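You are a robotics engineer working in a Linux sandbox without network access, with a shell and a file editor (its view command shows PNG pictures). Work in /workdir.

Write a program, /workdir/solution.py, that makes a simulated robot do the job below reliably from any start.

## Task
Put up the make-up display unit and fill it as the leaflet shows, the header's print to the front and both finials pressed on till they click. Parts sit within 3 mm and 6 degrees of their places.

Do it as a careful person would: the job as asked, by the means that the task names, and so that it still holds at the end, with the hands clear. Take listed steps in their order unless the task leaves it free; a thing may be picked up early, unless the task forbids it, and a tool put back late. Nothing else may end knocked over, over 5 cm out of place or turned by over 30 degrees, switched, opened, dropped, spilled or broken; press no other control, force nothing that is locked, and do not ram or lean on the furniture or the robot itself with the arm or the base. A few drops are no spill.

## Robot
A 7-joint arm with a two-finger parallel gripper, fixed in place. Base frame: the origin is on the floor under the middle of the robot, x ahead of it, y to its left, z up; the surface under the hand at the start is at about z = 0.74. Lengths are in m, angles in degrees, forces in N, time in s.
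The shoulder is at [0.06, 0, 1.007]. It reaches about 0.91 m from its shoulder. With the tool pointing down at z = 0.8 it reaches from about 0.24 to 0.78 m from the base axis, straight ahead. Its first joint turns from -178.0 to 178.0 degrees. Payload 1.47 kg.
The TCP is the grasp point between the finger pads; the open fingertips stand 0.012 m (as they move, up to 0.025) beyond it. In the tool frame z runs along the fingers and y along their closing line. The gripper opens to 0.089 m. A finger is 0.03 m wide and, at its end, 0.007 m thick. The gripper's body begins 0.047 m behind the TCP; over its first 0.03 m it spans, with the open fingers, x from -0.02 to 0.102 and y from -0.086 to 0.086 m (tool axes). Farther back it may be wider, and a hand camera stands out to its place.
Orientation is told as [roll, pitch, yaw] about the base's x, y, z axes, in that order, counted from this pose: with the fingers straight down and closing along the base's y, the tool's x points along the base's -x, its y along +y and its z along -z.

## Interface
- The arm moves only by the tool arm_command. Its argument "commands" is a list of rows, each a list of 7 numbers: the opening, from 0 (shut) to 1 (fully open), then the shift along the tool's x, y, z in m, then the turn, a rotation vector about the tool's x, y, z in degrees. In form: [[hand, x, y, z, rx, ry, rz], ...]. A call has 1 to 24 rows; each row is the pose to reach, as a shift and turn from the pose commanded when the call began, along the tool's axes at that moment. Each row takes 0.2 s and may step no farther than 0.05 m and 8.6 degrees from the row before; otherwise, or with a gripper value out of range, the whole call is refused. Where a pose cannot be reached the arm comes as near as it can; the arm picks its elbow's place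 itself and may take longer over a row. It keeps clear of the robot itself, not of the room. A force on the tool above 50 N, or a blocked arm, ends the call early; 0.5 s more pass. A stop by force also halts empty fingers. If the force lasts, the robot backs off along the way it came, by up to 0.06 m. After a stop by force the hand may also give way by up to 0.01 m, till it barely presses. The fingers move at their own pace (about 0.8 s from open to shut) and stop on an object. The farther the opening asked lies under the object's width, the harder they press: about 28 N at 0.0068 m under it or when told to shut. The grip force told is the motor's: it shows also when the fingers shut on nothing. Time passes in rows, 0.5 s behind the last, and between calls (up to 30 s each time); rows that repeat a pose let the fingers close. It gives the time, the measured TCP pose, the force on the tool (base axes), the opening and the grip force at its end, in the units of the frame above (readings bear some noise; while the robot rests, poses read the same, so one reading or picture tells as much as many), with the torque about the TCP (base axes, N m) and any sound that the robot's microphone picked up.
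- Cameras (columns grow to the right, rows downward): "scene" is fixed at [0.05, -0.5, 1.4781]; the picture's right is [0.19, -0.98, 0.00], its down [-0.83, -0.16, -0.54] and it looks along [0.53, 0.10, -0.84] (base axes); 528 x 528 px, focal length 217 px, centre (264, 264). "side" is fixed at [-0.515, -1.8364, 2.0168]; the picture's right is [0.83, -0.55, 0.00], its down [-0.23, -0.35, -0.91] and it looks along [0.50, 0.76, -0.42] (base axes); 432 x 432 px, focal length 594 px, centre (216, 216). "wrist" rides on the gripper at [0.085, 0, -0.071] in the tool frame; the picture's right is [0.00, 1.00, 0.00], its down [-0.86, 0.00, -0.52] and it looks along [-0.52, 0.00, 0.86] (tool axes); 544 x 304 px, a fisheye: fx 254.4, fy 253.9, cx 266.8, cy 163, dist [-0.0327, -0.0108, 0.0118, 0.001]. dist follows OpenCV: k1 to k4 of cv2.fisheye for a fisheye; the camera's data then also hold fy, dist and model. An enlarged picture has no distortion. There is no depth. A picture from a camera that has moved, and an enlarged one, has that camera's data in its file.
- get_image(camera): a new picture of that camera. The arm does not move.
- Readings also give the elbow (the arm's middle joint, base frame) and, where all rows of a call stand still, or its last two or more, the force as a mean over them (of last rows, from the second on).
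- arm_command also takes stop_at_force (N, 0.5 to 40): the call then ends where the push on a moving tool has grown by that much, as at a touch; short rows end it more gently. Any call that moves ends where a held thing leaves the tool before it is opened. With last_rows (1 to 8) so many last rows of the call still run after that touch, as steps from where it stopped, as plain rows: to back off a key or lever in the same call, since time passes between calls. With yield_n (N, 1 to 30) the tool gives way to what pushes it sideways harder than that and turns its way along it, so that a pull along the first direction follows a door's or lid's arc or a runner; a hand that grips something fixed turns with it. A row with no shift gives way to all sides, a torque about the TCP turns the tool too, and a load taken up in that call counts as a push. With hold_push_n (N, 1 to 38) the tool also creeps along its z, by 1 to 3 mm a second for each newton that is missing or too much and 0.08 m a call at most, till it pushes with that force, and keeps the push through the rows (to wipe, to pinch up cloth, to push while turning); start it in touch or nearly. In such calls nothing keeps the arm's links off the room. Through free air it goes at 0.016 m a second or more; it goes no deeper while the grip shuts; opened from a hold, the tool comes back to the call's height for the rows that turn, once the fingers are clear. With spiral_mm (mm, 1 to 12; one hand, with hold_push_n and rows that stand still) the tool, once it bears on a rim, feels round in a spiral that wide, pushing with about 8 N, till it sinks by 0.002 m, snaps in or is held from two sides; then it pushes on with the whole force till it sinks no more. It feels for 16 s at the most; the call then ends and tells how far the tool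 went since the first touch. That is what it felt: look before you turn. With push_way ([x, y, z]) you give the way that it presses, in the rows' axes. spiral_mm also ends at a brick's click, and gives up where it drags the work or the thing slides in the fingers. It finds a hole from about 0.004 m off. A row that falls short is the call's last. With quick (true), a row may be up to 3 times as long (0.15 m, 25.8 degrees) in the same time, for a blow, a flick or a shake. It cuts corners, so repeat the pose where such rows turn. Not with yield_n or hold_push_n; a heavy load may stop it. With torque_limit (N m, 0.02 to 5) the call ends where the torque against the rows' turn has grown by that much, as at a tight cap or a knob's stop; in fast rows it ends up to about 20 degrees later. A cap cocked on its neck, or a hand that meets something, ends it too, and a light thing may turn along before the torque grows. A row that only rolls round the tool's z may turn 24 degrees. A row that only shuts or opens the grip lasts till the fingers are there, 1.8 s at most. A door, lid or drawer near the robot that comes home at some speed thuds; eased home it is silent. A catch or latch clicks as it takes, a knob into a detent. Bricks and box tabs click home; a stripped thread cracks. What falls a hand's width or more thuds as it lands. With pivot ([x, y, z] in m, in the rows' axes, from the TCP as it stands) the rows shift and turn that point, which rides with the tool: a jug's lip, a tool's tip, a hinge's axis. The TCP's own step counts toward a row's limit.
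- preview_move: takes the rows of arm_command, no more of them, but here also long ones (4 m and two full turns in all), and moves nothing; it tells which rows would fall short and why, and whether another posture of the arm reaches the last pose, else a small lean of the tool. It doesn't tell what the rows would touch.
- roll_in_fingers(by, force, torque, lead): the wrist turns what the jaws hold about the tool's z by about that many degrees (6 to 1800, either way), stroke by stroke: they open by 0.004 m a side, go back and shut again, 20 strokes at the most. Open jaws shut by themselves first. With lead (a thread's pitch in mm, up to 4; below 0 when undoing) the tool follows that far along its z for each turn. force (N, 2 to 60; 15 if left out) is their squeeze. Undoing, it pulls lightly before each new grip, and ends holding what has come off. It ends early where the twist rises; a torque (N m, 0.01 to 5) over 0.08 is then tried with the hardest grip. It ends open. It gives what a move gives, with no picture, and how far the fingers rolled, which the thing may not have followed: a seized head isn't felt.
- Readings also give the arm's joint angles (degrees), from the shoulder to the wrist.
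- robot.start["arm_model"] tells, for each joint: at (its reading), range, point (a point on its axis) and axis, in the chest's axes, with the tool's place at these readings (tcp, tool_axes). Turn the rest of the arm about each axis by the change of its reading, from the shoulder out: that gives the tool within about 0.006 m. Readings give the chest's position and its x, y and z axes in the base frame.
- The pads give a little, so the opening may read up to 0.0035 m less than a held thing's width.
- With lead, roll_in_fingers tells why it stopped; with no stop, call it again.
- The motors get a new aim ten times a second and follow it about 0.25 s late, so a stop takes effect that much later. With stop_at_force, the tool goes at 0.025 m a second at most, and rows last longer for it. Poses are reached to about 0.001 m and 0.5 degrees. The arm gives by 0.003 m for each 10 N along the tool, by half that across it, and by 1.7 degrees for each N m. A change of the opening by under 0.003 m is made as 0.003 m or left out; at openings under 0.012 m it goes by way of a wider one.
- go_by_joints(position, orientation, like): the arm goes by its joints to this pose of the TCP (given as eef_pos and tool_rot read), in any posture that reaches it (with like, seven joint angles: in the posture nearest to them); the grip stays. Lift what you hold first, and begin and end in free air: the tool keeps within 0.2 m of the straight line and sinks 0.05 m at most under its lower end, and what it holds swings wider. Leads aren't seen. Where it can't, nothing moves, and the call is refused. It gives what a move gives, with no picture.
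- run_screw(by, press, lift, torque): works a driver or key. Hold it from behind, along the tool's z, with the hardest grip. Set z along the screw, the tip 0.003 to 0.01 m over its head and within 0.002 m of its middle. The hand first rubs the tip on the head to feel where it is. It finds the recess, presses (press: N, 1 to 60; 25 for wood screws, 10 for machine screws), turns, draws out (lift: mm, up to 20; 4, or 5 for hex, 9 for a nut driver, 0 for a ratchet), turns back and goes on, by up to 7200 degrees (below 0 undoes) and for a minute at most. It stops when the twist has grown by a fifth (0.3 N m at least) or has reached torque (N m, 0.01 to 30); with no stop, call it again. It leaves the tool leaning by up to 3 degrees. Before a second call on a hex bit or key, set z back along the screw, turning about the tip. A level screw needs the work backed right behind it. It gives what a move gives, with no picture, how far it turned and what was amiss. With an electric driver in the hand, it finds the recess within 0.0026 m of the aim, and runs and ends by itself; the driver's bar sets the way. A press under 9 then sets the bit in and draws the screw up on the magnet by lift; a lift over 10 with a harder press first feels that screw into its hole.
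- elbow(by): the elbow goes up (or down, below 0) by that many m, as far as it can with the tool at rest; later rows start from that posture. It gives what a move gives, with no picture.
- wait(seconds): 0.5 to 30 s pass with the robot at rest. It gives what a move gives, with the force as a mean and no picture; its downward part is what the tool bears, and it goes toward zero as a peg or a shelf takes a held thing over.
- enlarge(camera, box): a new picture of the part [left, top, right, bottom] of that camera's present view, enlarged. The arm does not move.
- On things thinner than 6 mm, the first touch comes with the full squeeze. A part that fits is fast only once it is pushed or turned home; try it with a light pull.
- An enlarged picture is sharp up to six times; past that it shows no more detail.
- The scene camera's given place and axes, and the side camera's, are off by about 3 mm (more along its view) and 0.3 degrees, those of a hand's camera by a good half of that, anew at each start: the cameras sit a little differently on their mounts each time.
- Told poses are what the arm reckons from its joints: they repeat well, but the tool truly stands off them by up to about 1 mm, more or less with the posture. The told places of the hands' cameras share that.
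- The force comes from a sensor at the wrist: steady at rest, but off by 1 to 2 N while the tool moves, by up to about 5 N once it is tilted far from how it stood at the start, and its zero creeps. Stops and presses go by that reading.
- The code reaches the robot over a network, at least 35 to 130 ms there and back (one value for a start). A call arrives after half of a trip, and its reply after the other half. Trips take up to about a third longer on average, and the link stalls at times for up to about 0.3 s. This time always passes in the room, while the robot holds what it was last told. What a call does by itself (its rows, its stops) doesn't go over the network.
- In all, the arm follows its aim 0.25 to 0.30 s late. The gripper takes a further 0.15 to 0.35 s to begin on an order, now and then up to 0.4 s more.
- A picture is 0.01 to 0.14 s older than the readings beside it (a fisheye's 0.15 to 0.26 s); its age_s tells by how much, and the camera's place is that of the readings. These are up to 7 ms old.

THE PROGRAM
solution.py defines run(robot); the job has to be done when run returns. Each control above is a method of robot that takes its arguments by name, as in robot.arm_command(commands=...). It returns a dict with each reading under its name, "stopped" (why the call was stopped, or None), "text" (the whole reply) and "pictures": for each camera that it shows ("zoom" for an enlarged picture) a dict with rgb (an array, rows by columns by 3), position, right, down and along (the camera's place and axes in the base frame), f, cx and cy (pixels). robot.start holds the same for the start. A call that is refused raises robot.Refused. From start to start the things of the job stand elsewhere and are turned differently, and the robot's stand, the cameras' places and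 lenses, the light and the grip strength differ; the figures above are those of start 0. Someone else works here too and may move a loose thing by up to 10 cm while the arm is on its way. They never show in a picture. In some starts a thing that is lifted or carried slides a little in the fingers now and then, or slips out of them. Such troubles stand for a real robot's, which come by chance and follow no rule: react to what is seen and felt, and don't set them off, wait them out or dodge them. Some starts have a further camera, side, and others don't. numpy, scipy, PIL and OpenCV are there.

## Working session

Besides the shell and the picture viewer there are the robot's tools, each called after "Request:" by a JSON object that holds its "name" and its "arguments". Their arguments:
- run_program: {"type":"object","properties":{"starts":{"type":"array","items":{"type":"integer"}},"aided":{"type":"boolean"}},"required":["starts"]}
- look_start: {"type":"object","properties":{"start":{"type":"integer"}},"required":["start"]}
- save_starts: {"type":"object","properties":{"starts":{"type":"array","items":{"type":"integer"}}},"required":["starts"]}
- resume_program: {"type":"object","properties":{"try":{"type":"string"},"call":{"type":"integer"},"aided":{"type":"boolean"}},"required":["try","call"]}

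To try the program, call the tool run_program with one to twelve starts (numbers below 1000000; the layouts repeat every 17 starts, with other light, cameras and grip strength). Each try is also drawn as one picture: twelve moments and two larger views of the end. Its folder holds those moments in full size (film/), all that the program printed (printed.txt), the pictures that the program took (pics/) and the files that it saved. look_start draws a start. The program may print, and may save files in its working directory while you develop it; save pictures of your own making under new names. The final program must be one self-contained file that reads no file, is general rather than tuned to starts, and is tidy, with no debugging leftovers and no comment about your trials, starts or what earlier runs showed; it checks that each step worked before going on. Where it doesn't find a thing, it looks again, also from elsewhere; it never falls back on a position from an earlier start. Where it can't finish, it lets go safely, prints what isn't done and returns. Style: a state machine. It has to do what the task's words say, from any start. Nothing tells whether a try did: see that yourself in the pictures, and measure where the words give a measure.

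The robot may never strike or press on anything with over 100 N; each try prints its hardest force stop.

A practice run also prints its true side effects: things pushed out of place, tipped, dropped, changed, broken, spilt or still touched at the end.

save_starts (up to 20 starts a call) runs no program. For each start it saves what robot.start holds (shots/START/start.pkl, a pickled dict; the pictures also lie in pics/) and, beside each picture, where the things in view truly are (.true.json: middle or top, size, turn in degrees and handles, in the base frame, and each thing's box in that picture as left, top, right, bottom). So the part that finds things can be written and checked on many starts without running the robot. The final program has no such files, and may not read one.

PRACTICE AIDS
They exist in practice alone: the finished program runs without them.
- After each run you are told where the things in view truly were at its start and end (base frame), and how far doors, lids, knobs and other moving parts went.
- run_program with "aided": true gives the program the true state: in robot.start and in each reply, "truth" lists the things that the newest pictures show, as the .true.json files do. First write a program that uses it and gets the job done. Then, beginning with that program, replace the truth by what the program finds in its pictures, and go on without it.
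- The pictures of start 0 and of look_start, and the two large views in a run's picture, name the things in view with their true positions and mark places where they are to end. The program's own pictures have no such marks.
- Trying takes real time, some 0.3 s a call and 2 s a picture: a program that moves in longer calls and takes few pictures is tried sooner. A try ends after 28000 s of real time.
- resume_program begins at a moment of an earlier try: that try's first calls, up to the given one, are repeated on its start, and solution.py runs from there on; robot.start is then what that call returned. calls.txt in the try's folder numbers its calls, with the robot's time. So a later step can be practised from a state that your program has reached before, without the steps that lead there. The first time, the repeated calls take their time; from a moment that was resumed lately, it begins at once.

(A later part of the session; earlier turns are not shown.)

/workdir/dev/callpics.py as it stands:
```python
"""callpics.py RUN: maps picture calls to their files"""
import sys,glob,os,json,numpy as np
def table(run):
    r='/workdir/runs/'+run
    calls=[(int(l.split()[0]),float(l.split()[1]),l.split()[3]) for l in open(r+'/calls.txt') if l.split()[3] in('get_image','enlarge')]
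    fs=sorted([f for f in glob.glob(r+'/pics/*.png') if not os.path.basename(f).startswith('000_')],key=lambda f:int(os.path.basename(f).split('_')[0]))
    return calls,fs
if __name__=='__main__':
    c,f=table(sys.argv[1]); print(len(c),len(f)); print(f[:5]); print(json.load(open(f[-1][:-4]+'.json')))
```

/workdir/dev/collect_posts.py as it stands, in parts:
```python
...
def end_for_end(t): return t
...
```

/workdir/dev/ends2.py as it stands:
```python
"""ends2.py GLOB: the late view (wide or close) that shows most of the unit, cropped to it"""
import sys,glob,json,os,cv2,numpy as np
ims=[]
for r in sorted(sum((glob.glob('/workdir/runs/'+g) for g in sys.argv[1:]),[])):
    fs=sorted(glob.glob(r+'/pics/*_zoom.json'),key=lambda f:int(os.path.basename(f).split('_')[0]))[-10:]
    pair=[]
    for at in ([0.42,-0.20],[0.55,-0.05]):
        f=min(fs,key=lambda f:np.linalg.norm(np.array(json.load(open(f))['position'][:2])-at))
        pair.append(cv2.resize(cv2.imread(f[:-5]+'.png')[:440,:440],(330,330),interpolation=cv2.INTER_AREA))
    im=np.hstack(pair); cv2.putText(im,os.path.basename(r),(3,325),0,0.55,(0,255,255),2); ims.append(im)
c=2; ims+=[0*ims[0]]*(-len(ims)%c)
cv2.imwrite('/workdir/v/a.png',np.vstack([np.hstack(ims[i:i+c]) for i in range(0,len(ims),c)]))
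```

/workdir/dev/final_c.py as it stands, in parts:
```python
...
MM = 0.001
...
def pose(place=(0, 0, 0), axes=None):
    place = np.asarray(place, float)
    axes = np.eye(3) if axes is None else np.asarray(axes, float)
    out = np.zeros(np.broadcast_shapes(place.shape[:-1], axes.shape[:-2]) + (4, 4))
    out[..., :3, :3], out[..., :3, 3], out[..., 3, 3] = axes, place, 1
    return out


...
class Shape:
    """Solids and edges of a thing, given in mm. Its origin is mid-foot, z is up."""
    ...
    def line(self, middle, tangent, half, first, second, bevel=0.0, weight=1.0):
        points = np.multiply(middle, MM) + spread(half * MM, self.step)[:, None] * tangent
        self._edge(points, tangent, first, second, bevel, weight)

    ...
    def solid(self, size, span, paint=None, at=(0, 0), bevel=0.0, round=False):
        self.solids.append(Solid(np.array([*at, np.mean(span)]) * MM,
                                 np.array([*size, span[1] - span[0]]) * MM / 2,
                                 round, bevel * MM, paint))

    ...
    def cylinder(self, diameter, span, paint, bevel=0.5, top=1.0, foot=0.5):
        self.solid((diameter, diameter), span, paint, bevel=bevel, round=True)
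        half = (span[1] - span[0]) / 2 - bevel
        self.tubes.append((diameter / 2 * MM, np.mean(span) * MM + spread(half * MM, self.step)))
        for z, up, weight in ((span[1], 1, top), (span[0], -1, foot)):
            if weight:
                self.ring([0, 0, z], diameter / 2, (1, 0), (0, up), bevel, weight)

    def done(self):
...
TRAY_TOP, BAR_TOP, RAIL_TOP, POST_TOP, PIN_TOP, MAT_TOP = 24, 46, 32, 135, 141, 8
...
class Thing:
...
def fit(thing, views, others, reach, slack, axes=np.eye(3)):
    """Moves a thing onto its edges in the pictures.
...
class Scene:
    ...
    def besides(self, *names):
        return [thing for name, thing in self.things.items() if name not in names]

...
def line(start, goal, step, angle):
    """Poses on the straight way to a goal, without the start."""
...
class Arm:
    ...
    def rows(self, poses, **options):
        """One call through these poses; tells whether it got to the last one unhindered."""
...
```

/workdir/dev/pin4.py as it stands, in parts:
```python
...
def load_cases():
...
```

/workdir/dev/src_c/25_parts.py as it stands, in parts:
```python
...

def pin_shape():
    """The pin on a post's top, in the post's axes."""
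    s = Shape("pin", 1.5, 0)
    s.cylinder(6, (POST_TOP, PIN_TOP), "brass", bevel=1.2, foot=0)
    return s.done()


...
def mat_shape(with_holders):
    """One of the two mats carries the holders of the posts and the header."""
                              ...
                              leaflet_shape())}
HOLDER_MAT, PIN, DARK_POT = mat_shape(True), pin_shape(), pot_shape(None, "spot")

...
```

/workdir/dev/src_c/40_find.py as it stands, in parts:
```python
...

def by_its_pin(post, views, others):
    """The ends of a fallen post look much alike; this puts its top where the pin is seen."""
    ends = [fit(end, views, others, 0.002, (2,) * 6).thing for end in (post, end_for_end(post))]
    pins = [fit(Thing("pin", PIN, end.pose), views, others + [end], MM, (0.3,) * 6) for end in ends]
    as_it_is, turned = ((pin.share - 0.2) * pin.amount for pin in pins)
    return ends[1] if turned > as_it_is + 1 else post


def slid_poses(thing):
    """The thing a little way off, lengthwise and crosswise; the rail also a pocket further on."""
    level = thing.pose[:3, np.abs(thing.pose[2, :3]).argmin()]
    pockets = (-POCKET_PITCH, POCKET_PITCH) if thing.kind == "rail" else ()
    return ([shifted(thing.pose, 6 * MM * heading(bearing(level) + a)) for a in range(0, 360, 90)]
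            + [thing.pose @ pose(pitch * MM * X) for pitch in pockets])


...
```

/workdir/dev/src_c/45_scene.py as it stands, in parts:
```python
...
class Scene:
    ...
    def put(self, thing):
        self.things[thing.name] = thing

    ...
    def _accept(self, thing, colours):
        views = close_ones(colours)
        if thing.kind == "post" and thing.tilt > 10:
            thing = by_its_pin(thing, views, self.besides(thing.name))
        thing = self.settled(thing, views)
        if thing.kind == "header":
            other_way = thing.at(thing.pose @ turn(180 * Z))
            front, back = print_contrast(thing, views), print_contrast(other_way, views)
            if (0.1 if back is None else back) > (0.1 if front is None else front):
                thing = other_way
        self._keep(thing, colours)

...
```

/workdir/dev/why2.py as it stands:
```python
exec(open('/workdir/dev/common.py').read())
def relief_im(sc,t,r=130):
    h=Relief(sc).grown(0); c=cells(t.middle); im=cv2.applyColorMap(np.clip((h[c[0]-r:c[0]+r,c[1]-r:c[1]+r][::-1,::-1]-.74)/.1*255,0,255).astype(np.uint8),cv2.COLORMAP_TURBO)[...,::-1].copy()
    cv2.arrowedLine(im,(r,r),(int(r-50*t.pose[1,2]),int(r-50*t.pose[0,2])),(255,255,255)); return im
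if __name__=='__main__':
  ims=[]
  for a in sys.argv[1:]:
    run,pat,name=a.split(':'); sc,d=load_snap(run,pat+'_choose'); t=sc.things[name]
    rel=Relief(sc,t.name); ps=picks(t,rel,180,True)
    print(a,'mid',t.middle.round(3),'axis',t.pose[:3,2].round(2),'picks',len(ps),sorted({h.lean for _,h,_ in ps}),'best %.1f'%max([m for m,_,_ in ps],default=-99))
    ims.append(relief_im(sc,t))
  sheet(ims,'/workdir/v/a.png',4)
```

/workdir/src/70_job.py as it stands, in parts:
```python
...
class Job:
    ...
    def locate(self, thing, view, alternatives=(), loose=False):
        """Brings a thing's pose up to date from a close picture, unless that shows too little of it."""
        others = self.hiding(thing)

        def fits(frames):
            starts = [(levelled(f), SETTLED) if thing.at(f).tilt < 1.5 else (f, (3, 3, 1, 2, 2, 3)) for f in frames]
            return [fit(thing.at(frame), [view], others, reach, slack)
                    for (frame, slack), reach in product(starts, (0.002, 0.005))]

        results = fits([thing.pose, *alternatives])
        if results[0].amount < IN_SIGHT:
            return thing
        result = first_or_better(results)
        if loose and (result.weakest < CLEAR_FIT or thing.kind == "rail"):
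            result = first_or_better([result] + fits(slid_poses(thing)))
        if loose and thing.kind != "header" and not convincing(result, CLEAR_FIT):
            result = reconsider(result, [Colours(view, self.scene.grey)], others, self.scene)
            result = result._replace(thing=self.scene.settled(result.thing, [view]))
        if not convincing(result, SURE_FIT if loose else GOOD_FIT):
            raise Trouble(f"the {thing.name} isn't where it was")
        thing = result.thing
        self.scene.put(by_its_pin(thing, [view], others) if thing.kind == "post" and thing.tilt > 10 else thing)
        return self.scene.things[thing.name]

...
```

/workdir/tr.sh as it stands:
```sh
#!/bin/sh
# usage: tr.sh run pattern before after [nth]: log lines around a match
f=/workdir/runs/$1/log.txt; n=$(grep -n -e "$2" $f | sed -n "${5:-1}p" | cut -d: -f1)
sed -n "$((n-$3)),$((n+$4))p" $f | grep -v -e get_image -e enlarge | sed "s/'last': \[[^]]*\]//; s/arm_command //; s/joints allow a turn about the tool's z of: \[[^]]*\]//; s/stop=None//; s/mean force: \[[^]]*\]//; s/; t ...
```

View /workdir/v/a.png

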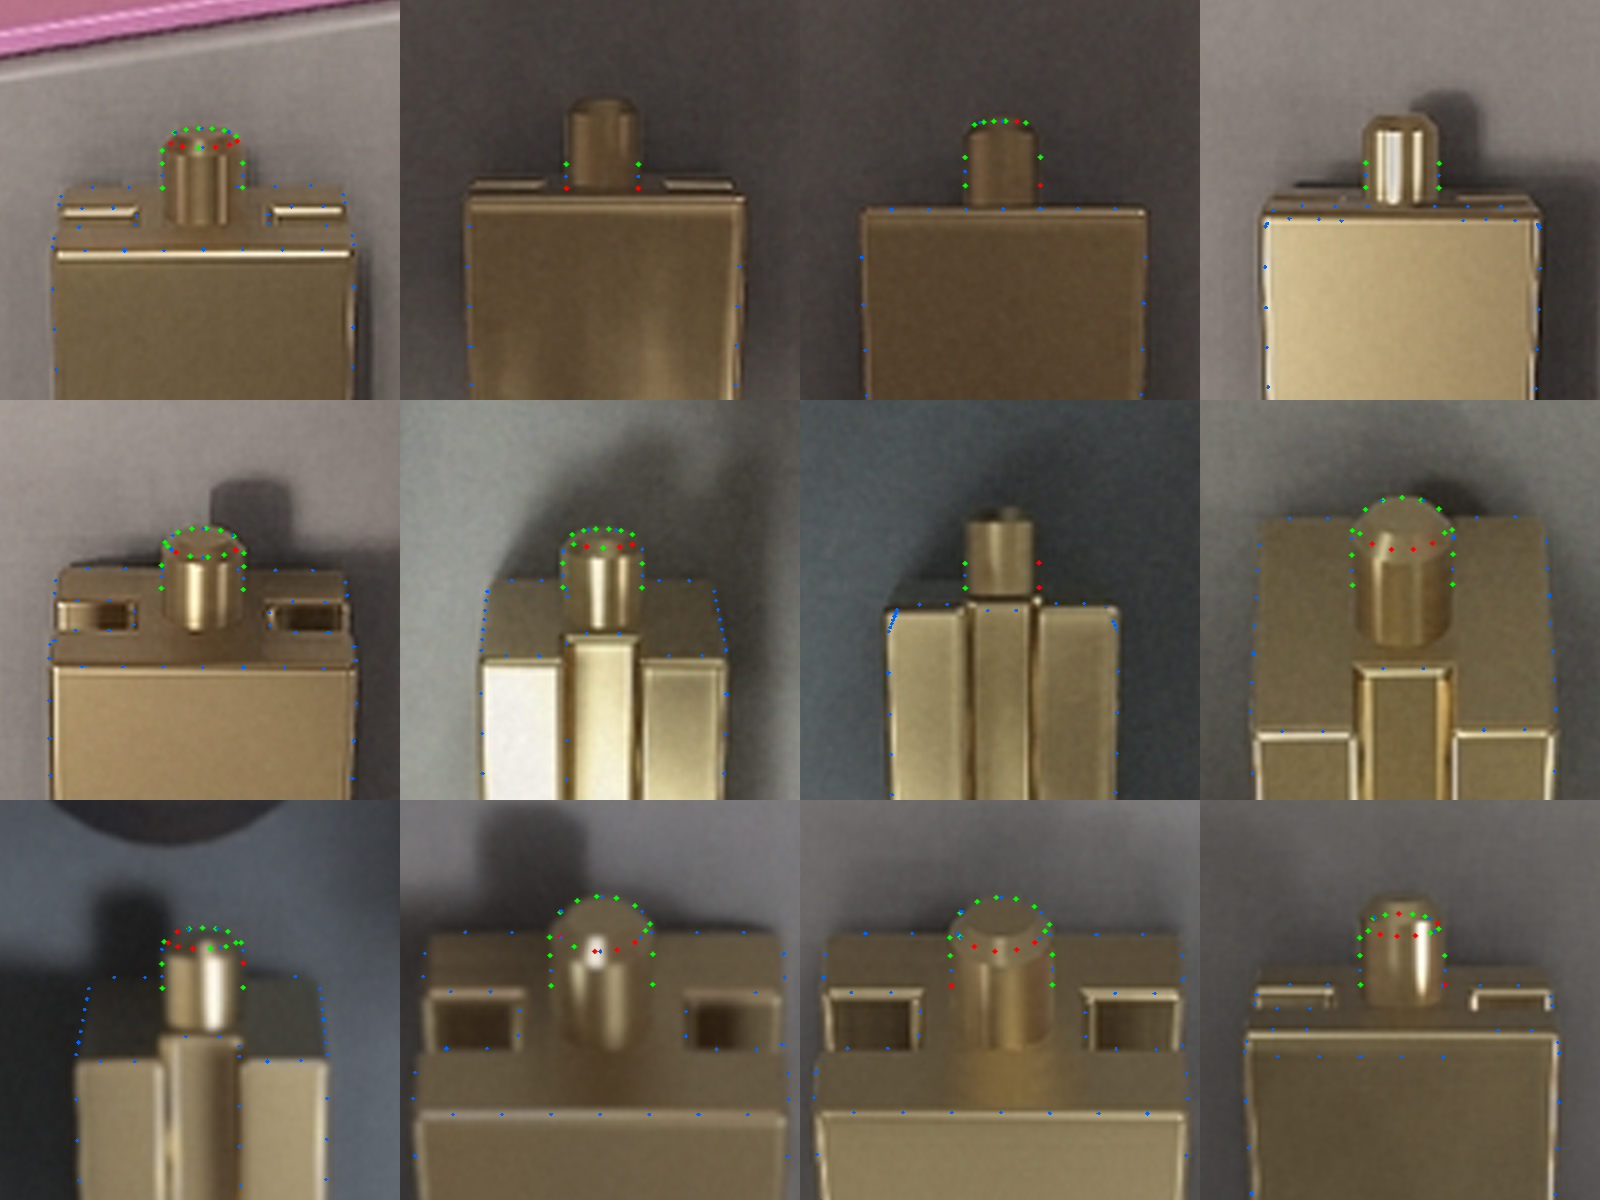

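```bash
cd /workdir; cat > dev/pin6.py <<'EOF'
__name__='x'; exec(open('/workdir/dev/pin4.py').read())
def post_top_shape(gw=0.3):
    s = Shape("post top", 1.2, 2)
    s.solid((22, 18), (0, POST_TOP))
    for sx, sy in product((-1, 1), repeat=2):
        s.line([sx * 11, sy * 2.7, 119], Z, 14, sx * X, sx * X, weight=gw)
        s.line([sx * 8, sy * 2.7, POST_TOP], X, 2.4, Z, Z, weight=0.5)
    s.cylinder(6, (POST_TOP, PIN_TOP), "brass", bevel=1.2, foot=0)
    return s.done()
TOP=post_top_shape(); rows=[]
for n,(run,post,views,sc) in enumerate(load_cases()):
    others=sc.besides(post.name); o=[]
    for e in (post,end_for_end(post)):
        r=fit(e,views,others,0.002,(2,)*6); p=fit(Thing('pin',TOP,r.thing.pose),views,others,MM,(0.3,)*6); o+=[r.share,r.amount,p.share,p.amount]
    rows.append(o+[len(views)])
R=np.array(rows); np.save('/tmp/R.npy',R)
for n,r in enumerate(R): print(n,f'{r[2]:.2f}/{r[3]:.0f} | {r[6]:.2f}/{r[7]:.0f}',end='   ' if n%6<5 else '\n')
for b in (.2,.3,.4,.5):
    f=lambda s,a:s*(a+3)-b*a
    m=f(R[:,2],R[:,3])-f(R[:,6],R[:,7]); print('\n',b,np.sort(m)[:40].round(1),m[-3:].round(1), 'surveys',np.sort(m[R[:,8]>1])[:5].round(1))
EOF
python3 dev/pin6.py
```

```text
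0 0.65/24 | 0.00/0   1 0.55/4 | 0.43/14   2 0.61/8 | 0.07/14   3 0.79/24 | 0.00/0   4 0.00/0 | 0.00/0   5 0.82/22 | 0.03/28
6 0.83/24 | 0.03/24   7 0.77/38 | 0.04/14   8 0.79/20 | 0.04/28   9 0.74/38 | 0.05/14   10 0.43/27 | 0.19/77   11 0.77/133 | 0.20/139
12 0.44/6 | 0.48/6   13 0.78/22 | 0.00/0   14 0.00/0 | 0.07/8   15 0.00/0 | 0.00/0   16 0.52/14 | 0.12/6   17 0.82/20 | 0.04/12
18 0.77/38 | 0.05/14   19 0.85/20 | 0.04/14   20 0.74/38 | 0.03/14   21 0.80/19 | 0.06/28   22 0.58/57 | 0.11/24   23 0.67/138 | 0.12/177
24 0.78/14 | 0.45/6   25 0.70/8 | 0.02/14   26 0.71/14 | 0.10/8   27 0.00/0 | 0.00/0   28 0.75/24 | 0.00/0   29 0.75/11 | 0.12/20
30 0.78/14 | 0.11/28   31 0.76/28 | 0.03/14   32 0.77/38 | 0.04/14   33 0.73/38 | 0.04/14   34 0.57/60 | 0.14/157   35 0.72/172 | 0.10/174
36 0.68/38 | 0.04/14   37 0.00/0 | 0.04/14   38 0.61/24 | 0.03/14   39 0.69/11 | 0.03/14   40 0.00/0 | 0.02/14   41 0.28/1 | 0.03/14
42 0.00/0 | 0.06/14   43 0.78/13 | 0.22/20   44 0.70/28 | 0.04/14   45 0.61/27 | 0.03/14   46 0.61/194 | 0.11/153   47 0.58/134 | 0.13/202
48 0.80/20 | 0.04/11   49 0.83/21 | 0.03/5   50 0.83/37 | 0.05/14   51 0.80/37 | 0.05/14   52 0.82/24 | 0.05/24   53 0.72/20 | 0.15/28
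54 0.76/38 | 0.06/14   55 0.75/37 | 0.08/14   56 0.73/18 | 0.12/28   57 0.73/20 | 0.09/28   58 0.67/158 | 0.09/172   59 0.62/175 | 0.09/174
60 0.75/38 | 0.04/14   61 0.79/28 | 0.06/14   62 0.74/38 | 0.05/14   63 0.71/14 | 0.16/20   64 0.74/20 | 0.09/28   65 0.53/20 | 0.08/28
66 0.77/38 | 0.03/14   67 0.55/20 | 0.07/28   68 0.77/18 | 0.10/28   69 0.61/22 | 0.07/26   70 0.62/118 | 0.14/184   71 0.63/158 | 0.18/113
72 0.73/14 | 0.10/29   73 0.67/14 | 0.04/36   74 0.71/14 | 0.11/32   75 0.57/28 | 0.03/14   76 0.70/38 | 0.06/14   77 0.62/146 | 0.17/95
78 0.49/120 | 0.26/167   79 0.75/14 | 0.08/36   80 0.69/38 | 0.06/14   81 0.73/22 | 0.03/28   82 0.78/11 | 0.05/14   83 0.76/14 | 0.09/36
84 0.40/6 | 0.04/14   85 0.00/0 | 0.06/24   86 0.56/4 | 0.14/22   87 0.00/0 | 0.15/24   88 0.55/8 | 0.00/0   89 0.61/133 | 0.11/88
90 0.26/94 | 0.17/98   91 0.66/11 | 0.02/14   92 0.79/20 | 0.02/12   93 0.71/37 | 0.01/14   94 0.78/24 | 0.02/24   95 0.70/18 | 0.02/28
96 0.00/0 | 0.03/24   97 0.37/4 | 0.03/24   98 0.00/0 | 0.00/0   99 0.66/10 | 0.02/14   100 0.68/24 | 0.00/0   101 0.50/122 | 0.08/148
102 0.30/116 | 0.10/147   103 0.57/130 | 0.17/182   104 0.65/10 | 0.00/0   105 0.62/10 | 0.00/0   106 0.62/10 | 0.08/14   107 0.51/8 | 0.04/14
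108 0.61/24 | 0.00/0   109 0.00/0 | 0.00/0   110 0.66/8 | 0.16/14   111 0.55/6 | 0.24/22   112 0.67/8 | 0.00/0   113 0.68/10 | 0.30/14
114 0.58/19 | 0.16/28   115 0.53/176 | 0.17/141   116 0.00/0 | 0.06/8   117 0.67/24 | 0.00/0   118 0.43/14 | 0.08/8   119 0.62/24 | 0.00/0
120 0.58/24 | 0.00/0   121 0.69/8 | 0.02/14   122 0.74/24 | 0.00/0   123 0.70/14 | 0.17/8   124 0.00/0 | 0.00/0   125 0.68/14 | 0.13/8
126 0.46/28 | 0.14/14   127 0.13/12 | 0.05/39   128 0.73/14 | 0.18/35   129 0.54/4 | 0.21/20   130 0.58/4 | 0.08/22   
 0.2 [-1.4 -0.4  0.   0.   0.   0.   0.   0.   0.6  0.8  1.   1.7  2.   2.1  2.2  2.4  3.1  3.3  4.   4.1  4.5  4.5  4.6  5.1  5.3  5.7  5.7  5.7  5.8  6.1  6.1  6.2  6.4  6.6  7.5  7.6  7.9  8.5  8.6
  8.6] [9.6 2.  5.7] surveys [5.1 7.9 8.8 9.  9.5]

 0.3 [-0.4 -0.4  0.   0.   0.   0.   0.   0.   1.6  1.8  3.   3.1  3.5  3.6  3.7  3.7  3.8  4.4  4.7  4.9  5.   5.1  5.4  5.4  5.4  5.6  5.9  6.3  6.4  6.7  6.7  7.2  7.5  7.6  7.7  7.8  8.   8.3  8.4
  8.5] [11.8  3.6  7.5] surveys [ 7.6  7.8  9.2 10.4 12.9]

 0.4 [-0.4  0.   0.   0.   0.   0.   0.   0.6  2.4  2.6  2.9  4.1  4.1  4.2  4.4  4.5  4.6  4.9  5.1  5.3  5.3  5.4  5.4  5.7  5.9  6.1  6.2  6.2  6.9  6.9  7.2  7.3  7.7  7.7  7.8  7.8  7.8  8.   8.4
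  8.5] [14.   5.3  9.2] surveys [ 6.2  9.7 10.5 11.3 17.9]

 0.5 [-0.4  0.   0.   0.   0.   0.   0.   1.6  2.1  3.1  3.2  3.4  3.4  3.4  3.5  3.7  3.8  4.6  4.8  4.8  5.1  5.4  5.7  5.8  6.1  6.3  6.3  6.5  6.9  6.9  7.   7.   7.1  7.2  7.5  7.8  7.9  7.9  8.
  8.1] [16.1  6.9 11. ] surveys [ 4.8 10.1 12.2 13.2 15.3]
```

```bash
cd /workdir; cat dev/ed.py; python3 - <<'EOF'
import re
def sub(f,a,b):
    s=open(f).read(); assert s.count(a)==1,(f,a,s.count(a)); open(f,'w').write(s.replace(a,b))
sub('src/25_parts.py','''def pin_shape():
    """The pin on a post's top, in the post's axes."""
    s = Shape("pin", 1.5, 0)
    s.cylinder''','''def post_marks_shape():
    """What only the top end of a post has: the pin and the grooves' mouths."""
    s = Shape("marks", 1.2, 2)
    s.solid((22, 18), (0, POST_TOP))
    for sx, sy in product((-1, 1), repeat=2):
        s.line([sx * 11, sy * 2.7, 119], Z, 14, sx * X, sx * X, weight=0.3)
        s.line([sx * 8, sy * 2.7, POST_TOP], X, 2.4, Z, Z, weight=0.5)
    s.cylinder''')
sub('src/25_parts.py','HOLDER_MAT, PIN, DARK_POT = mat_shape(True), pin_shape(),','HOLDER_MAT, POST_MARKS, DARK_POT = mat_shape(True), post_marks_shape(),')
s=open('src/40_find.py').read(); a=s.index('def by_its_pin'); b=s.index('def slid_poses')
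open('src/40_find.py','w').write(s[:a]+'''def right_way_round(post, views, others, likely):
    """A fallen post with its top where the pictures show it or, if they don't, about in the likely direction."""
    def evidence(end):
        frame = fit(end, views, others, 0.002, (2,) * 6).thing.pose
        seen = fit(Thing("marks", POST_MARKS, frame), views, others, MM, (0.3,) * 6)
        return (seen.share - 0.35) * seen.amount + frame[:3, 2] @ likely

    return max((post, end_for_end(post)), key=evidence)


'''+s[b:])
sub('src/45_scene.py','by_its_pin(thing, views, self.besides(thing.name))','right_way_round(thing, views, self.besides(thing.name), thing.pose[:3, 2])')
sub('src/70_job.py','''        thing = result.thing
        self.scene.put(by_its_pin(thing, [view], others) if thing.kind == "post" and thing.tilt > 10 else thing)
        return self.scene.things[thing.name]''','''        found = result.thing
        if found.kind == "post" and found.tilt > 10:
            found = right_way_round(found, [view], others, thing.pose[:3, 2])
        self.scene.put(found)
        return found''')
EOF
grep -n "by_its_pin\|PIN\b" src/*.py; grep -H "meet the ground" runs/0[45]*/printed.txt runs/060*/printed.txt
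```

```text
def sub(p,*pairs):
    p='/workdir/'+(p if '/' in p else 'src/'+p); s=open(p).read()
    for a,b in zip(pairs[::2],pairs[1::2]):
        assert a in s,(p,a); s=s.replace(a,b)
    open(p,'w').write(s)
def between(p,a,b,new):
    p='/workdir/'+(p if '/' in p else 'src/'+p); s=open(p).read(); i=s.index(a); j=s.index(b,i) if b else len(s)
    open(p,'w').write(s[:i]+new+s[j:])
runs/043_start1021/printed.txt:set_down: the purple pot didn't meet the ground where it should
runs/045_start1033/printed.txt:set_down: the purple lipstick didn't meet the ground where it should
runs/060_start510011/printed.txt:set_down: the purple lipstick didn't meet the ground where it should
```

```bash
cd /workdir; ./tr.sh 043_start1021 "didn't meet the ground" 12 1; echo; ./tr.sh 045_start1033 "didn't meet the ground" 12 1; cat runs/060_start510011/printed.txt; head -5 runs/060_start510011/calls.txt
```

```text
set_down: the purple lipstick didn't meet the ground where it should
carry: the arm didn't get where it should (stopped in row 4: the held thing left the tool; the commanded pose is now the measured one)
Not in place: right post, header, left finial, right finial
1 2.2 s arm_command
2 5.8 s go_by_joints
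3 5.9 s get_image
4 6.0 s enlarge
5 7.7 s go_by_jointsgrep: /workdir/runs/043_start1021/log.txt: No such file or directory
sed: invalid option -- '1'
Usage: sed [OPTION]... {script-only-if-no-other-script} [input-file]...

  -n, --quiet, --silent
                 suppress automatic printing of pattern space
      --debug
                 annotate program execution
  -e script, --expression=script
                 add the script to the commands to be executed
  -f script-file, --file=script-file
                 add the contents of script-file to the commands to be executed
  --follow-symlinks
                 follow symlinks when processing in place
  -i[SUFFIX], --in-place[=SUFFIX]
                 edit files in place (makes backup if SUFFIX supplied)
  -l N, --line-length=N
                 specify the desired line-wrap length for the 'l' command
  --posix
                 disable all GNU extensions.
  -E, -r, --regexp-extended
                 use extended regular expressions in the script
                 (for portability use POSIX -E).
  -s, --separate
                 consider files as separate rather than as a single,
                 continuous long stream.
      --sandbox
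                 operate in sandbox mode (disable e/r/w commands).
  -u, --unbuffered
                 load minimal amounts of data from the input files and flush
                 the output buffers more often
  -z, --null-data
                 separate lines by NUL characters
      --help     display this help and exit
      --version  output version information and exit

If no -e, --expression, -f, or --file option is given, then the first
non-option argument is taken as the sed script to interpret.  All
remaining arguments are names of input files; if no input files are
specified, then the standard input is read.

GNU sed home page: <https://www.gnu.org/software/sed/>.
General help using GNU software: <https://www.gnu.org/gethelp/>.
grep: /workdir/runs/045_start1033/log.txt: No such file or directory
sed: invalid option -- '1'
Usage: sed [OPTION]... {script-only-if-no-other-script} [input-file]...

  -n, --quiet, --silent
                 suppress automatic printing of pattern space
      --debug
                 annotate program execution
  -e script, --expression=script
                 add the script to the commands to be executed
  -f script-file, --file=script-file
                 add the contents of script-file to the commands to be executed
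  --follow-symlinks
                 follow symlinks when processing in place
  -i[SUFFIX], --in-place[=SUFFIX]
                 edit files in place (makes backup if SUFFIX supplied)
  -l N, --line-length=N
                 specify the desired line-wrap length for the 'l' command
  --posix
                 disable all GNU extensions.
  -E, -r, --regexp-extended
                 use extended regular expressions in the script
                 (for portability use POSIX -E).
  -s, --separate
                 consider files as separate rather than as a single,
                 continuous long stream.
      --sandbox
                 operate in sandbox mode (disable e/r/w commands).
  -u, --unbuffered
                 load minimal amounts of data from the input files and flush
                 the output buffers more often
  -z, --null-data
                 separate lines by NUL characters
      --help     display this help and exit
      --version  output version information and exit

If no -e, --expression, -f, or --file option is given, then the first
non-option argument is taken as the sed script to interpret.  All
remaining arguments are names of input files; if no input files are
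specified, then the standard input is read.

GNU sed home page: <https://www.gnu.org/software/sed/>.
General help using GNU software: <https://www.gnu.org/gethelp/>.
```

```bash
cd /workdir; (timeout 570 python3 dev/simdrop2.py test > /tmp/s2.txt 2>&1 &  TROUGH=1 timeout 570 python3 dev/simdrop2.py test > /tmp/s2t.txt 2>&1; wait); tail -15 /tmp/s2.txt | cut -c1-220; tail -15 /tmp/s2t.txt | cut -c1-220; cat dev/simdrop2.py
```

```text
40 L6 red lipstick tilt 90 at [118. -18.  33.] 6s  ['red lipstick>up m4.5 l75', 'red lipstick m9.8 l15']
41 L6 purple lipstick tilt 90 at [130. -63.  33.] 5s  ['purple lipstick>up m3.5 l60', 'purple lipstick m7.8 l0']
42 L6 pink pot tilt 0 at [-99. -37.  37.] 2s  ['pink pot m4.6 l15']
43 L6 right post tilt 90 at [-22.  71.  57.] 3s  ['right post>up m5.3 l75', 'right post m12.7 l0']
44 L6 left finial tilt 90 at [124. -62.  36.] 26s  ['left finial>DRAG[-24. -60.] m6.6 l0', 'left finial m-9.4 l90']
45 L6 right finial tilt 90 at [109.  30.  36.] 77s FAIL ['right finial>DRAG[-75.   2.] m0.3 l0']
46 L7 beige lipstick tilt 90 at [-109.  -92.   33.] 9s  ['purple lipstick m13.1 l0', 'beige lipstick>up m5.2 l60', 'beige lipstick m13.1 l0']
47 L7 teal pot tilt 180 at [-96.  66.  59.] 15s  ['teal pot>down m5.6 l150', 'teal pot>up m5.6 l60', 'teal pot m10.6 l0']
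48 L7 left post tilt 90 at [-116.   56.   56.] 1s  ['left post m3.8 l15']
49 L7 right post tilt 90 at [118.  52.  57.] 4s  ['right post>up m3.6 l75', 'right post m13.1 l0']
50 L7 left finial tilt 144 at [122. -34.  36.] 32s  ['left finial>down m-2.2 l135', 'left finial m-2.2 l45']
51 L8 pink lipstick tilt 90 at [-63.  80.  56.] 5s  ['pink lipstick>up m5.1 l75', 'pink lipstick m13.1 l0']
52 L8 dark bottle tilt 90 at [72. 74. 61.] 7s  ['dark bottle>up m-1.5 l75', 'dark bottle m12.7 l0']
53 L8 purple pot tilt 90 at [-124.   76.   65.] 8s  ['purple pot>up m5.7 l60', 'purple pot m10.6 l0']
54 L8 left post tilt 90 at [21. 82. 55.] 4s  ['left post>up m6.2 l75', 'left post m12.8 l0']
6 L0 right post tilt 90 at [-39.  31.  35.] 51s  ['right post>DRAG[  -1. -120.] m2.0 l0', 'right post>DRAG[ -11. -119.] m-0.9 l0', 'right post>down m5.9 l120', 'right post>up m5.9 l75', 'right post m13.0 l0']
7 L0 left finial tilt 0 at [-119.  -35.   34.] 70s  ['left finial>DRAG[-5. 60.] m1.3 l0', 'left finial m11.6 l0']
8 L0 right finial tilt 0 at [-59. -40.  34.] 60s  ['right finial>DRAG[-20.   2.] m2.6 l0', 'right finial>DRAG[-65.  -5.] m6.8 l0', 'right finial m10.0 l0']
9 L1 pink lipstick tilt 90 at [-16.  32.  33.] 34s  ['pink lipstick>DRAG[ -0. 100.] m3.1 l0', 'pink lipstick>up m-3.5 l90', 'pink lipstick m9.5 l15']
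10 L1 light bottle tilt 90 at [113. -37.  38.] 8s  ['light bottle>up m1.1 l75', 'light bottle m12.6 l0']
11 L1 right post tilt 90 at [-81. -33.  35.] 4s  ['right post>up m2.6 l45', 'right post m13.1 l0']
12 L1 right finial tilt 0 at [107. -33.  34.] 53s  ['right finial>DRAG[-32. -56.] m-5.3 l0', 'right finial m11.6 l0']
13 L2 pink lipstick tilt 90 at [ 39. -34.  33.] 23s  ['pink lipstick>down m4.4 l90', 'pink lipstick>up m4.4 l90', 'pink lipstick m13.1 l0']
14 L2 purple lipstick tilt 90 at [-14. -33.  33.] 35s  ['purple lipstick>down m0.9 l90', 'purple lipstick>up m4.3 l90', 'purple lipstick m9.6 l15']
15 L2 dark bottle tilt 90 at [110.  28.  38.] 128s  ['left post>up m13.0 l0', 'dark bottle>down m-1.3 l135', 'dark bottle m1.4 l30']
16 L2 teal pot tilt 90 at [ 32. -40.  42.] 28s  ['teal pot>down m5.3 l90', 'teal pot>up m5.3 l75', 'teal pot m9.2 l0']
17 L2 left post tilt 90 at [56. 25. 33.] 37s  ['left post>DRAG[   0. -120.] m-4.8 l0', 'left post>down m3.3 l135', 'left post>up m5.9 l75', 'left post m12.7 l0']
18 L2 left finial tilt 0 at [94. 24. 34.] 190s  ['dark bottle>up m11.0 l15', 'left finial>DRAG[-26. -71.] m2.6 l0', 'left finial>up m10.7 l0', 'dark bottle m11.2 l0', 'left finial m11.9 l0']
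19 L2 right finial tilt 0 at [98. 23. 34.] 194s  ['dark bottle>up m11.0 l15', 'right finial>DRAG[-24. -66.] m3.8 l0', 'right finial>up m10.6 l0', 'dark bottle m11.2 l0', 'right finial m11.9 l0']
20 L3 light bottle tilt 90 at [-23.  28.  39.] 60s  ['light bottle>DRAG[ -1. 120.] m6.2 l0', 'light bottle>down m-0.1 l75', 'light bottle m3.3 l30']
"""drops onto the base; make | test [ids]"""
import os; os.environ['OMP_NUM_THREADS']=os.environ['OPENBLAS_NUM_THREADS']='1'
exec(open('/workdir/dev/simplan.py').read().split("if __name__")[0]); exec(open('/workdir/dev/why2.py').read().split("\n",1)[1].split("if __name__")[0]); R.Refused=KeyError
from multiprocessing import Pool
cv2.setNumThreads(1)
def make(f):
    s=int(f.split('start')[1][:-3]); rng=np.random.default_rng(s); j=Job(R()); j.scene=sc=unpack(pickle.load(open(f,'rb'))); j.clicked={x.name for x in SEATS}; tool=Job.survey_poses(0)[2]; cases=[]
    for _ in range(40):
        r=step(j,tool)
        if not r: break
        m=r[0]; t=m.thing
        if not m.seat or t.kind in('header','rail') or rng.random()>{'lipstick':.2,'pot':.25,'bottle':.5,'post':.8,'finial':.8}[t.kind]: continue
        rel=Relief(sc,t.name); pts=surface(t.shape)
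        for _ in range(5000):
            p=apply(sc.things['base'].pose,rng.uniform([-.14,-.1,0],[.14,.1,0])[None])[0]
            tilt=rng.choice([0,90,180],p={'pot':[.4,.4,.2],'finial':[.4,.4,.2]}.get(t.kind,[0,1,0]))
            if t.kind=='finial' and tilt==180: tilt=144
            P=rested(t.shape,pose(p)@turn(rng.uniform(0,360)*Z)@turn(tilt*X)@turn(90*rng.integers(4)*Z)@pose(-t.shape.middle),sc)
            if os.environ.get('TROUGH'):
                B=sc.things['base'].pose; p=apply(B,np.array([[rng.uniform(-.12,.12),rng.choice([rng.uniform(.02,.036),rng.uniform(-.04,-.03)],p=[.7,.3]),0]]))[0]
                P=rested(t.shape,pose(p)@turn((bearing(B[:3,0])+90+180*rng.integers(2)+rng.normal()*2)*Z)@turn(tilt*X)@turn(90*rng.integers(4)*Z)@pose(-t.shape.middle),sc)
            if rel.lack(P[None],pts,[(0,0)]).max()<0.5*MM:
                d=pack(sc); d[0][t.name]=(t.kind,P,t.paint,False); cases.append((s,t.name,d)); break
    return cases
def test(i):
    s,name,d=CASES[i]; j=Job(R()); j.scene=sc=unpack(d); j.clicked={x.name for x in SEATS}; t=sc.things[name]; out=[]; im=relief_im(sc,t,90)
    before=[x for x in SEATS if sc.occupant(x)]
    for o in sc.besides(name):
        if o.kind in PURCHASES and not any(sc.occupant(x) is o for x in SEATS) and np.linalg.norm(o.middle-t.middle)>0.15: j.setbacks[o.name]=99
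    done=False; t0=time.time()
    for _ in range(20):
        r=step(j,Job.survey_poses(0)[2])
        if not r: break
        out.append(r[1]); done=all(map(sc.occupant,before)) and any(sc.occupant(x) is sc.things[name] for x in SEATS)
        if done: break
    cv2.putText(im,str(i),(3,12),0,0.45,(255,255,255))
    own=apply(inverse(sc.things['base'].pose),t.middle[None])[0]*1000
    return done,f"{i} L{s%17} {name} tilt {t.tilt:.0f} at {own.round()} {time.time()-t0:.0f}s {'' if done else 'FAIL'} {out}",im
if sys.argv[1]=='make':
    with Pool(2) as p: cases=sum(p.map(make,sorted(glob.glob('/workdir/sv/full_04*.pk'))),[])
    pickle.dump(cases,open(f'/workdir/sv/basedrops{os.environ.get("TROUGH","")}.pkl','wb')); print(len(cases))
else:
    CASES=pickle.load(open(f'/workdir/sv/basedrops{os.environ.get("TROUGH","")}.pkl','rb')); ims=[]; ids=list(map(int,sys.argv[2:])) or range(len(CASES))
    with Pool(2) as p:
        for done,txt,im in p.imap(test,ids):
            print(txt,flush=True)
            if not done: ims.append(im)
    print(len(ims),'of',len(ids),'fail')
    if ims: sheet(ims,'/workdir/v/a.png',7)
```

```bash
cd /workdir; pkill -f simdrop2; python3 dev/simdrop2.py test $(seq 55 110) > /tmp/s2b.txt 2>&1; TROUGH=1 python3 dev/simdrop2.py test $(seq 21 121) > /tmp/s2tb.txt 2>&1; cat /tmp/s2.txt /tmp/s2b.txt | grep -e FAIL -e fail -e Error| cut -c1-220; echo; cat /tmp/s2t.txt /tmp/s2tb.txt | grep -e FAIL -e fail -e Error | cut -c1-220
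```

```text
Still running in the background as job /tmp/bash_jobs.1000/2cc7fa38dd45 (pid 11232).
```

```bash
cd /workdir; cat /tmp/s2.txt /tmp/s2b.txt | grep -e FAIL -e fail -e Error| cut -c1-220; tail -2 /tmp/s2tb.txt | cut -c1-200; python3 dev/ends2.py '059*' '060*'
```

```text
10 L1 left finial tilt 90 at [-4. 91. 58.] 179s FAIL []
37 L5 left finial tilt 144 at [-46.  89.  59.] 127s FAIL []
45 L6 right finial tilt 90 at [109.  30.  36.] 77s FAIL ['right finial>DRAG[-75.   2.] m0.3 l0']
55 L8 left finial tilt 90 at [-26.  89.  59.] 75s FAIL []
64 L9 right finial tilt 144 at [  1. -46.  37.] 15s FAIL []
2 of 56 fail
98 L13 left post tilt 90 at [-16.  31.  35.] 36s FAIL ['left post>DRAG[  0. 120.] m0.7 l0']
99 L13 right post tilt 90 at [-36.  33.  35.] 21s  ['right post>DRAG[  -0. -120.] m3.5 l0', 'right post>down m-0.0 l135', 'right post>up m5.8 l75', 'right post m13.0 l0']
```

View /workdir/v/a.png

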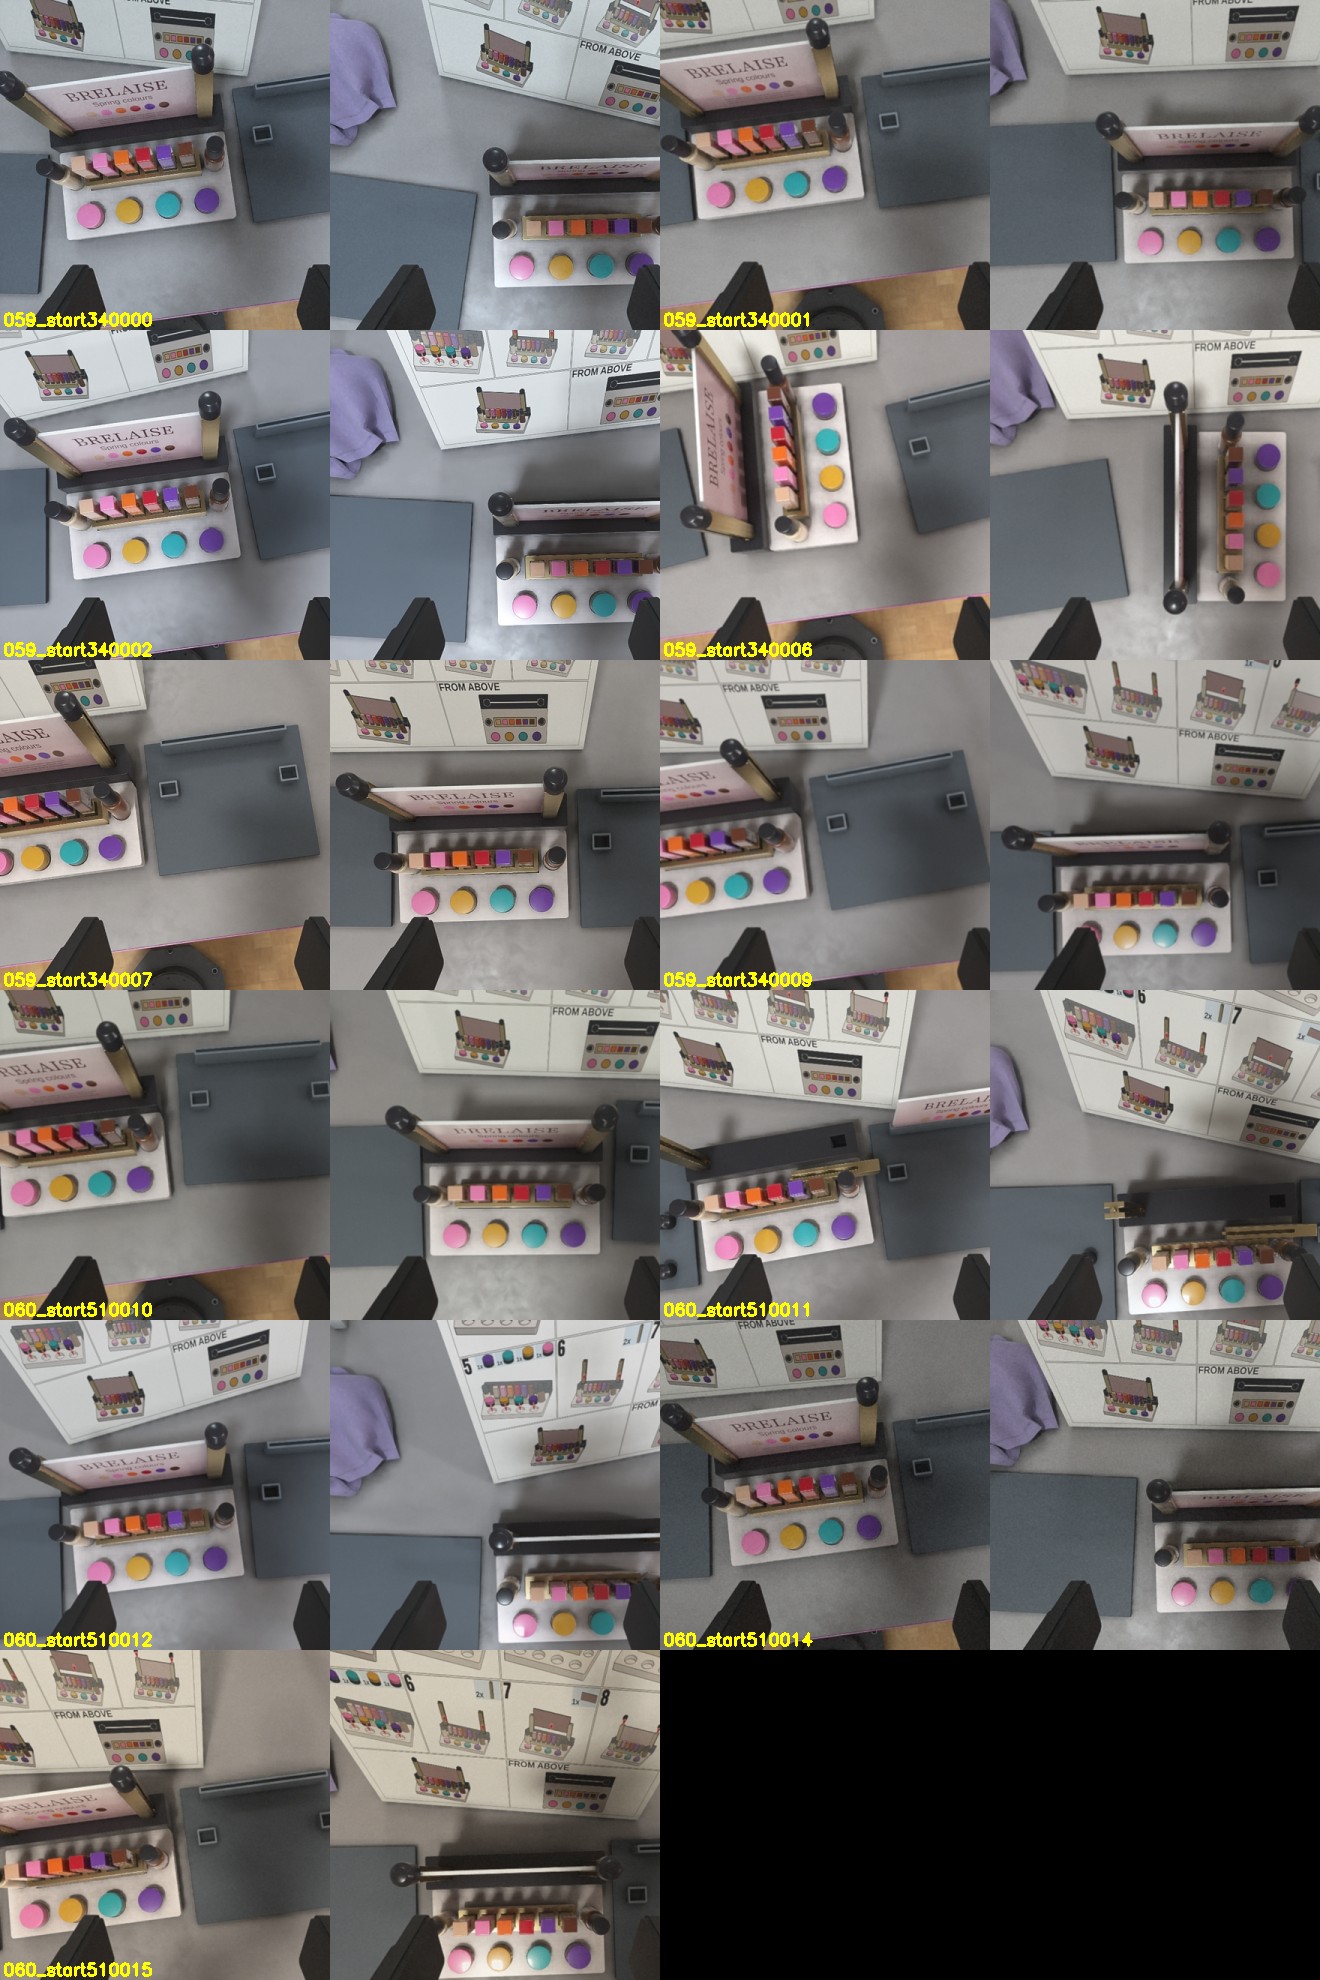

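```bash
cd /workdir; cat /tmp/bash_jobs.1000/2cc7fa38dd45/stdout; RUNS='04[345]*' CACHED=1 timeout 560 python3 dev/full.py 2>&1 | cut -c1-200 | tail -40
```

```text
10 L1 left finial tilt 90 at [-4. 91. 58.] 179s FAIL []
37 L5 left finial tilt 144 at [-46.  89.  59.] 127s FAIL []
45 L6 right finial tilt 90 at [109.  30.  36.] 77s FAIL ['right finial>DRAG[-75.   2.] m0.3 l0']
55 L8 left finial tilt 90 at [-26.  89.  59.] 75s FAIL []
64 L9 right finial tilt 144 at [  1. -46.  37.] 15s FAIL []
2 of 56 fail

32 L4 left finial tilt 0 at [-118.   29.   34.] 68s FAIL []
93 L12 right finial tilt 144 at [-1. 30. 37.] 79s FAIL ['orange lipstick>up m7.3 l0', 'right finial>DRAG[-2. 10.] m-1.5 l0', 'orange lipstick m7.3 l0']
98 L13 left post tilt 90 at [-16.  31.  35.] 36s FAIL ['left post>DRAG[  0. 120.] m0.7 l0']
100 L13 left finial tilt 0 at [-6. 33. 34.] 144s FAIL []
101 L14 orange lipstick tilt 90 at [-22.  31.  33.] 29s FAIL ['orange lipstick>DRAG[-10. 120.] m1.5 l0']
5 of 101 fail
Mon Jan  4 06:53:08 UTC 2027
043_start1020 L0 0s+17s missing [] UNDONE [] [] header m9.6 l0
043_start1021 L1 0s+25s missing [] UNDONE [] [] light bottle>up m3.4 l45; purple pot>up m9.4 l15; header m9.5 l0
043_start1022 L2 0s+17s missing [] UNDONE [] [] beige lipstick>up m4.5 l90; header m9.7 l0
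043_start1023 L3 0s+19s missing [] UNDONE [] [] red lipstick>up m5.4 l60; header m5.7 l15
043_start1024 L4 0s+21s missing [] UNDONE [] [] brown lipstick>up m5.0 l75; purple lipstick>up m-0.7 l60; header m12.8 l0
043_start1025 L5 0s+28s missing [] UNDONE [] [] red lipstick>up m-2.4 l75; orange lipstick>down m5.8 l105; orange lipstick>up m5.8 l45; gold pot>up m10.2 l15; header m12.2 l0
044_start1026 L6 0s+15s missing [] UNDONE [] [] purple lipstick>up m5.0 l75; right post m4.2 l30; header m8.7 l15
044_start1027 L7 0s+20s missing [] UNDONE [] [] pink lipstick>up m5.2 l75; dark bottle>up m4.5 l60; header m12.0 l0
044_start1028 L8 0s+33s missing [] UNDONE [] [] pink lipstick>up m5.4 l60; orange lipstick>up m4.0 l60; beige lipstick>down m-4.6 l135; beige lipstick m2.7 l30; header m5.9 l15
044_start1029 L9 0s+22s missing [] UNDONE [] [] orange lipstick>down m6.0 l105; orange lipstick>up m6.0 l45; teal pot m3.7 l0; header m12.1 l0
044_start1030 L10 0s+14s missing [] UNDONE [] [] header m7.9 l15
044_start1031 L11 0s+22s missing [] UNDONE [] [] red lipstick>up m5.9 l75; purple lipstick>up m3.7 l75; light bottle>up m5.4 l60; header m12.3 l0
045_start1032 L12 0s+19s missing [] UNDONE [] [] light bottle>up m5.4 l60; header m12.4 l0
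045_start1033 L13 0s+28s missing [] UNDONE [] [] brown lipstick>up m1.6 l75; purple lipstick>down m5.8 l105; purple lipstick>up m5.8 l60; right post>up m12.9 l0; gold pot>up m4.4 l30; header m12.3 l0
045_start1034 L14 0s+23s missing [] UNDONE [] [] beige lipstick>down m6.0 l105; beige lipstick m2.6 l30; pink pot>up m11.6 l15; header m11.8 l0
045_start1035 L15 0s+16s missing [] UNDONE [] [] dark bottle>up m5.3 l60; header m12.2 l0
045_start1036 L16 0s+39s missing [] UNDONE [] [] orange lipstick>up m5.9 l75; red lipstick>down m5.8 l90; red lipstick>up m5.8 l45; beige lipstick>down m5.8 l105; beige lipstick>up m5.8 l60; pink pot 
```

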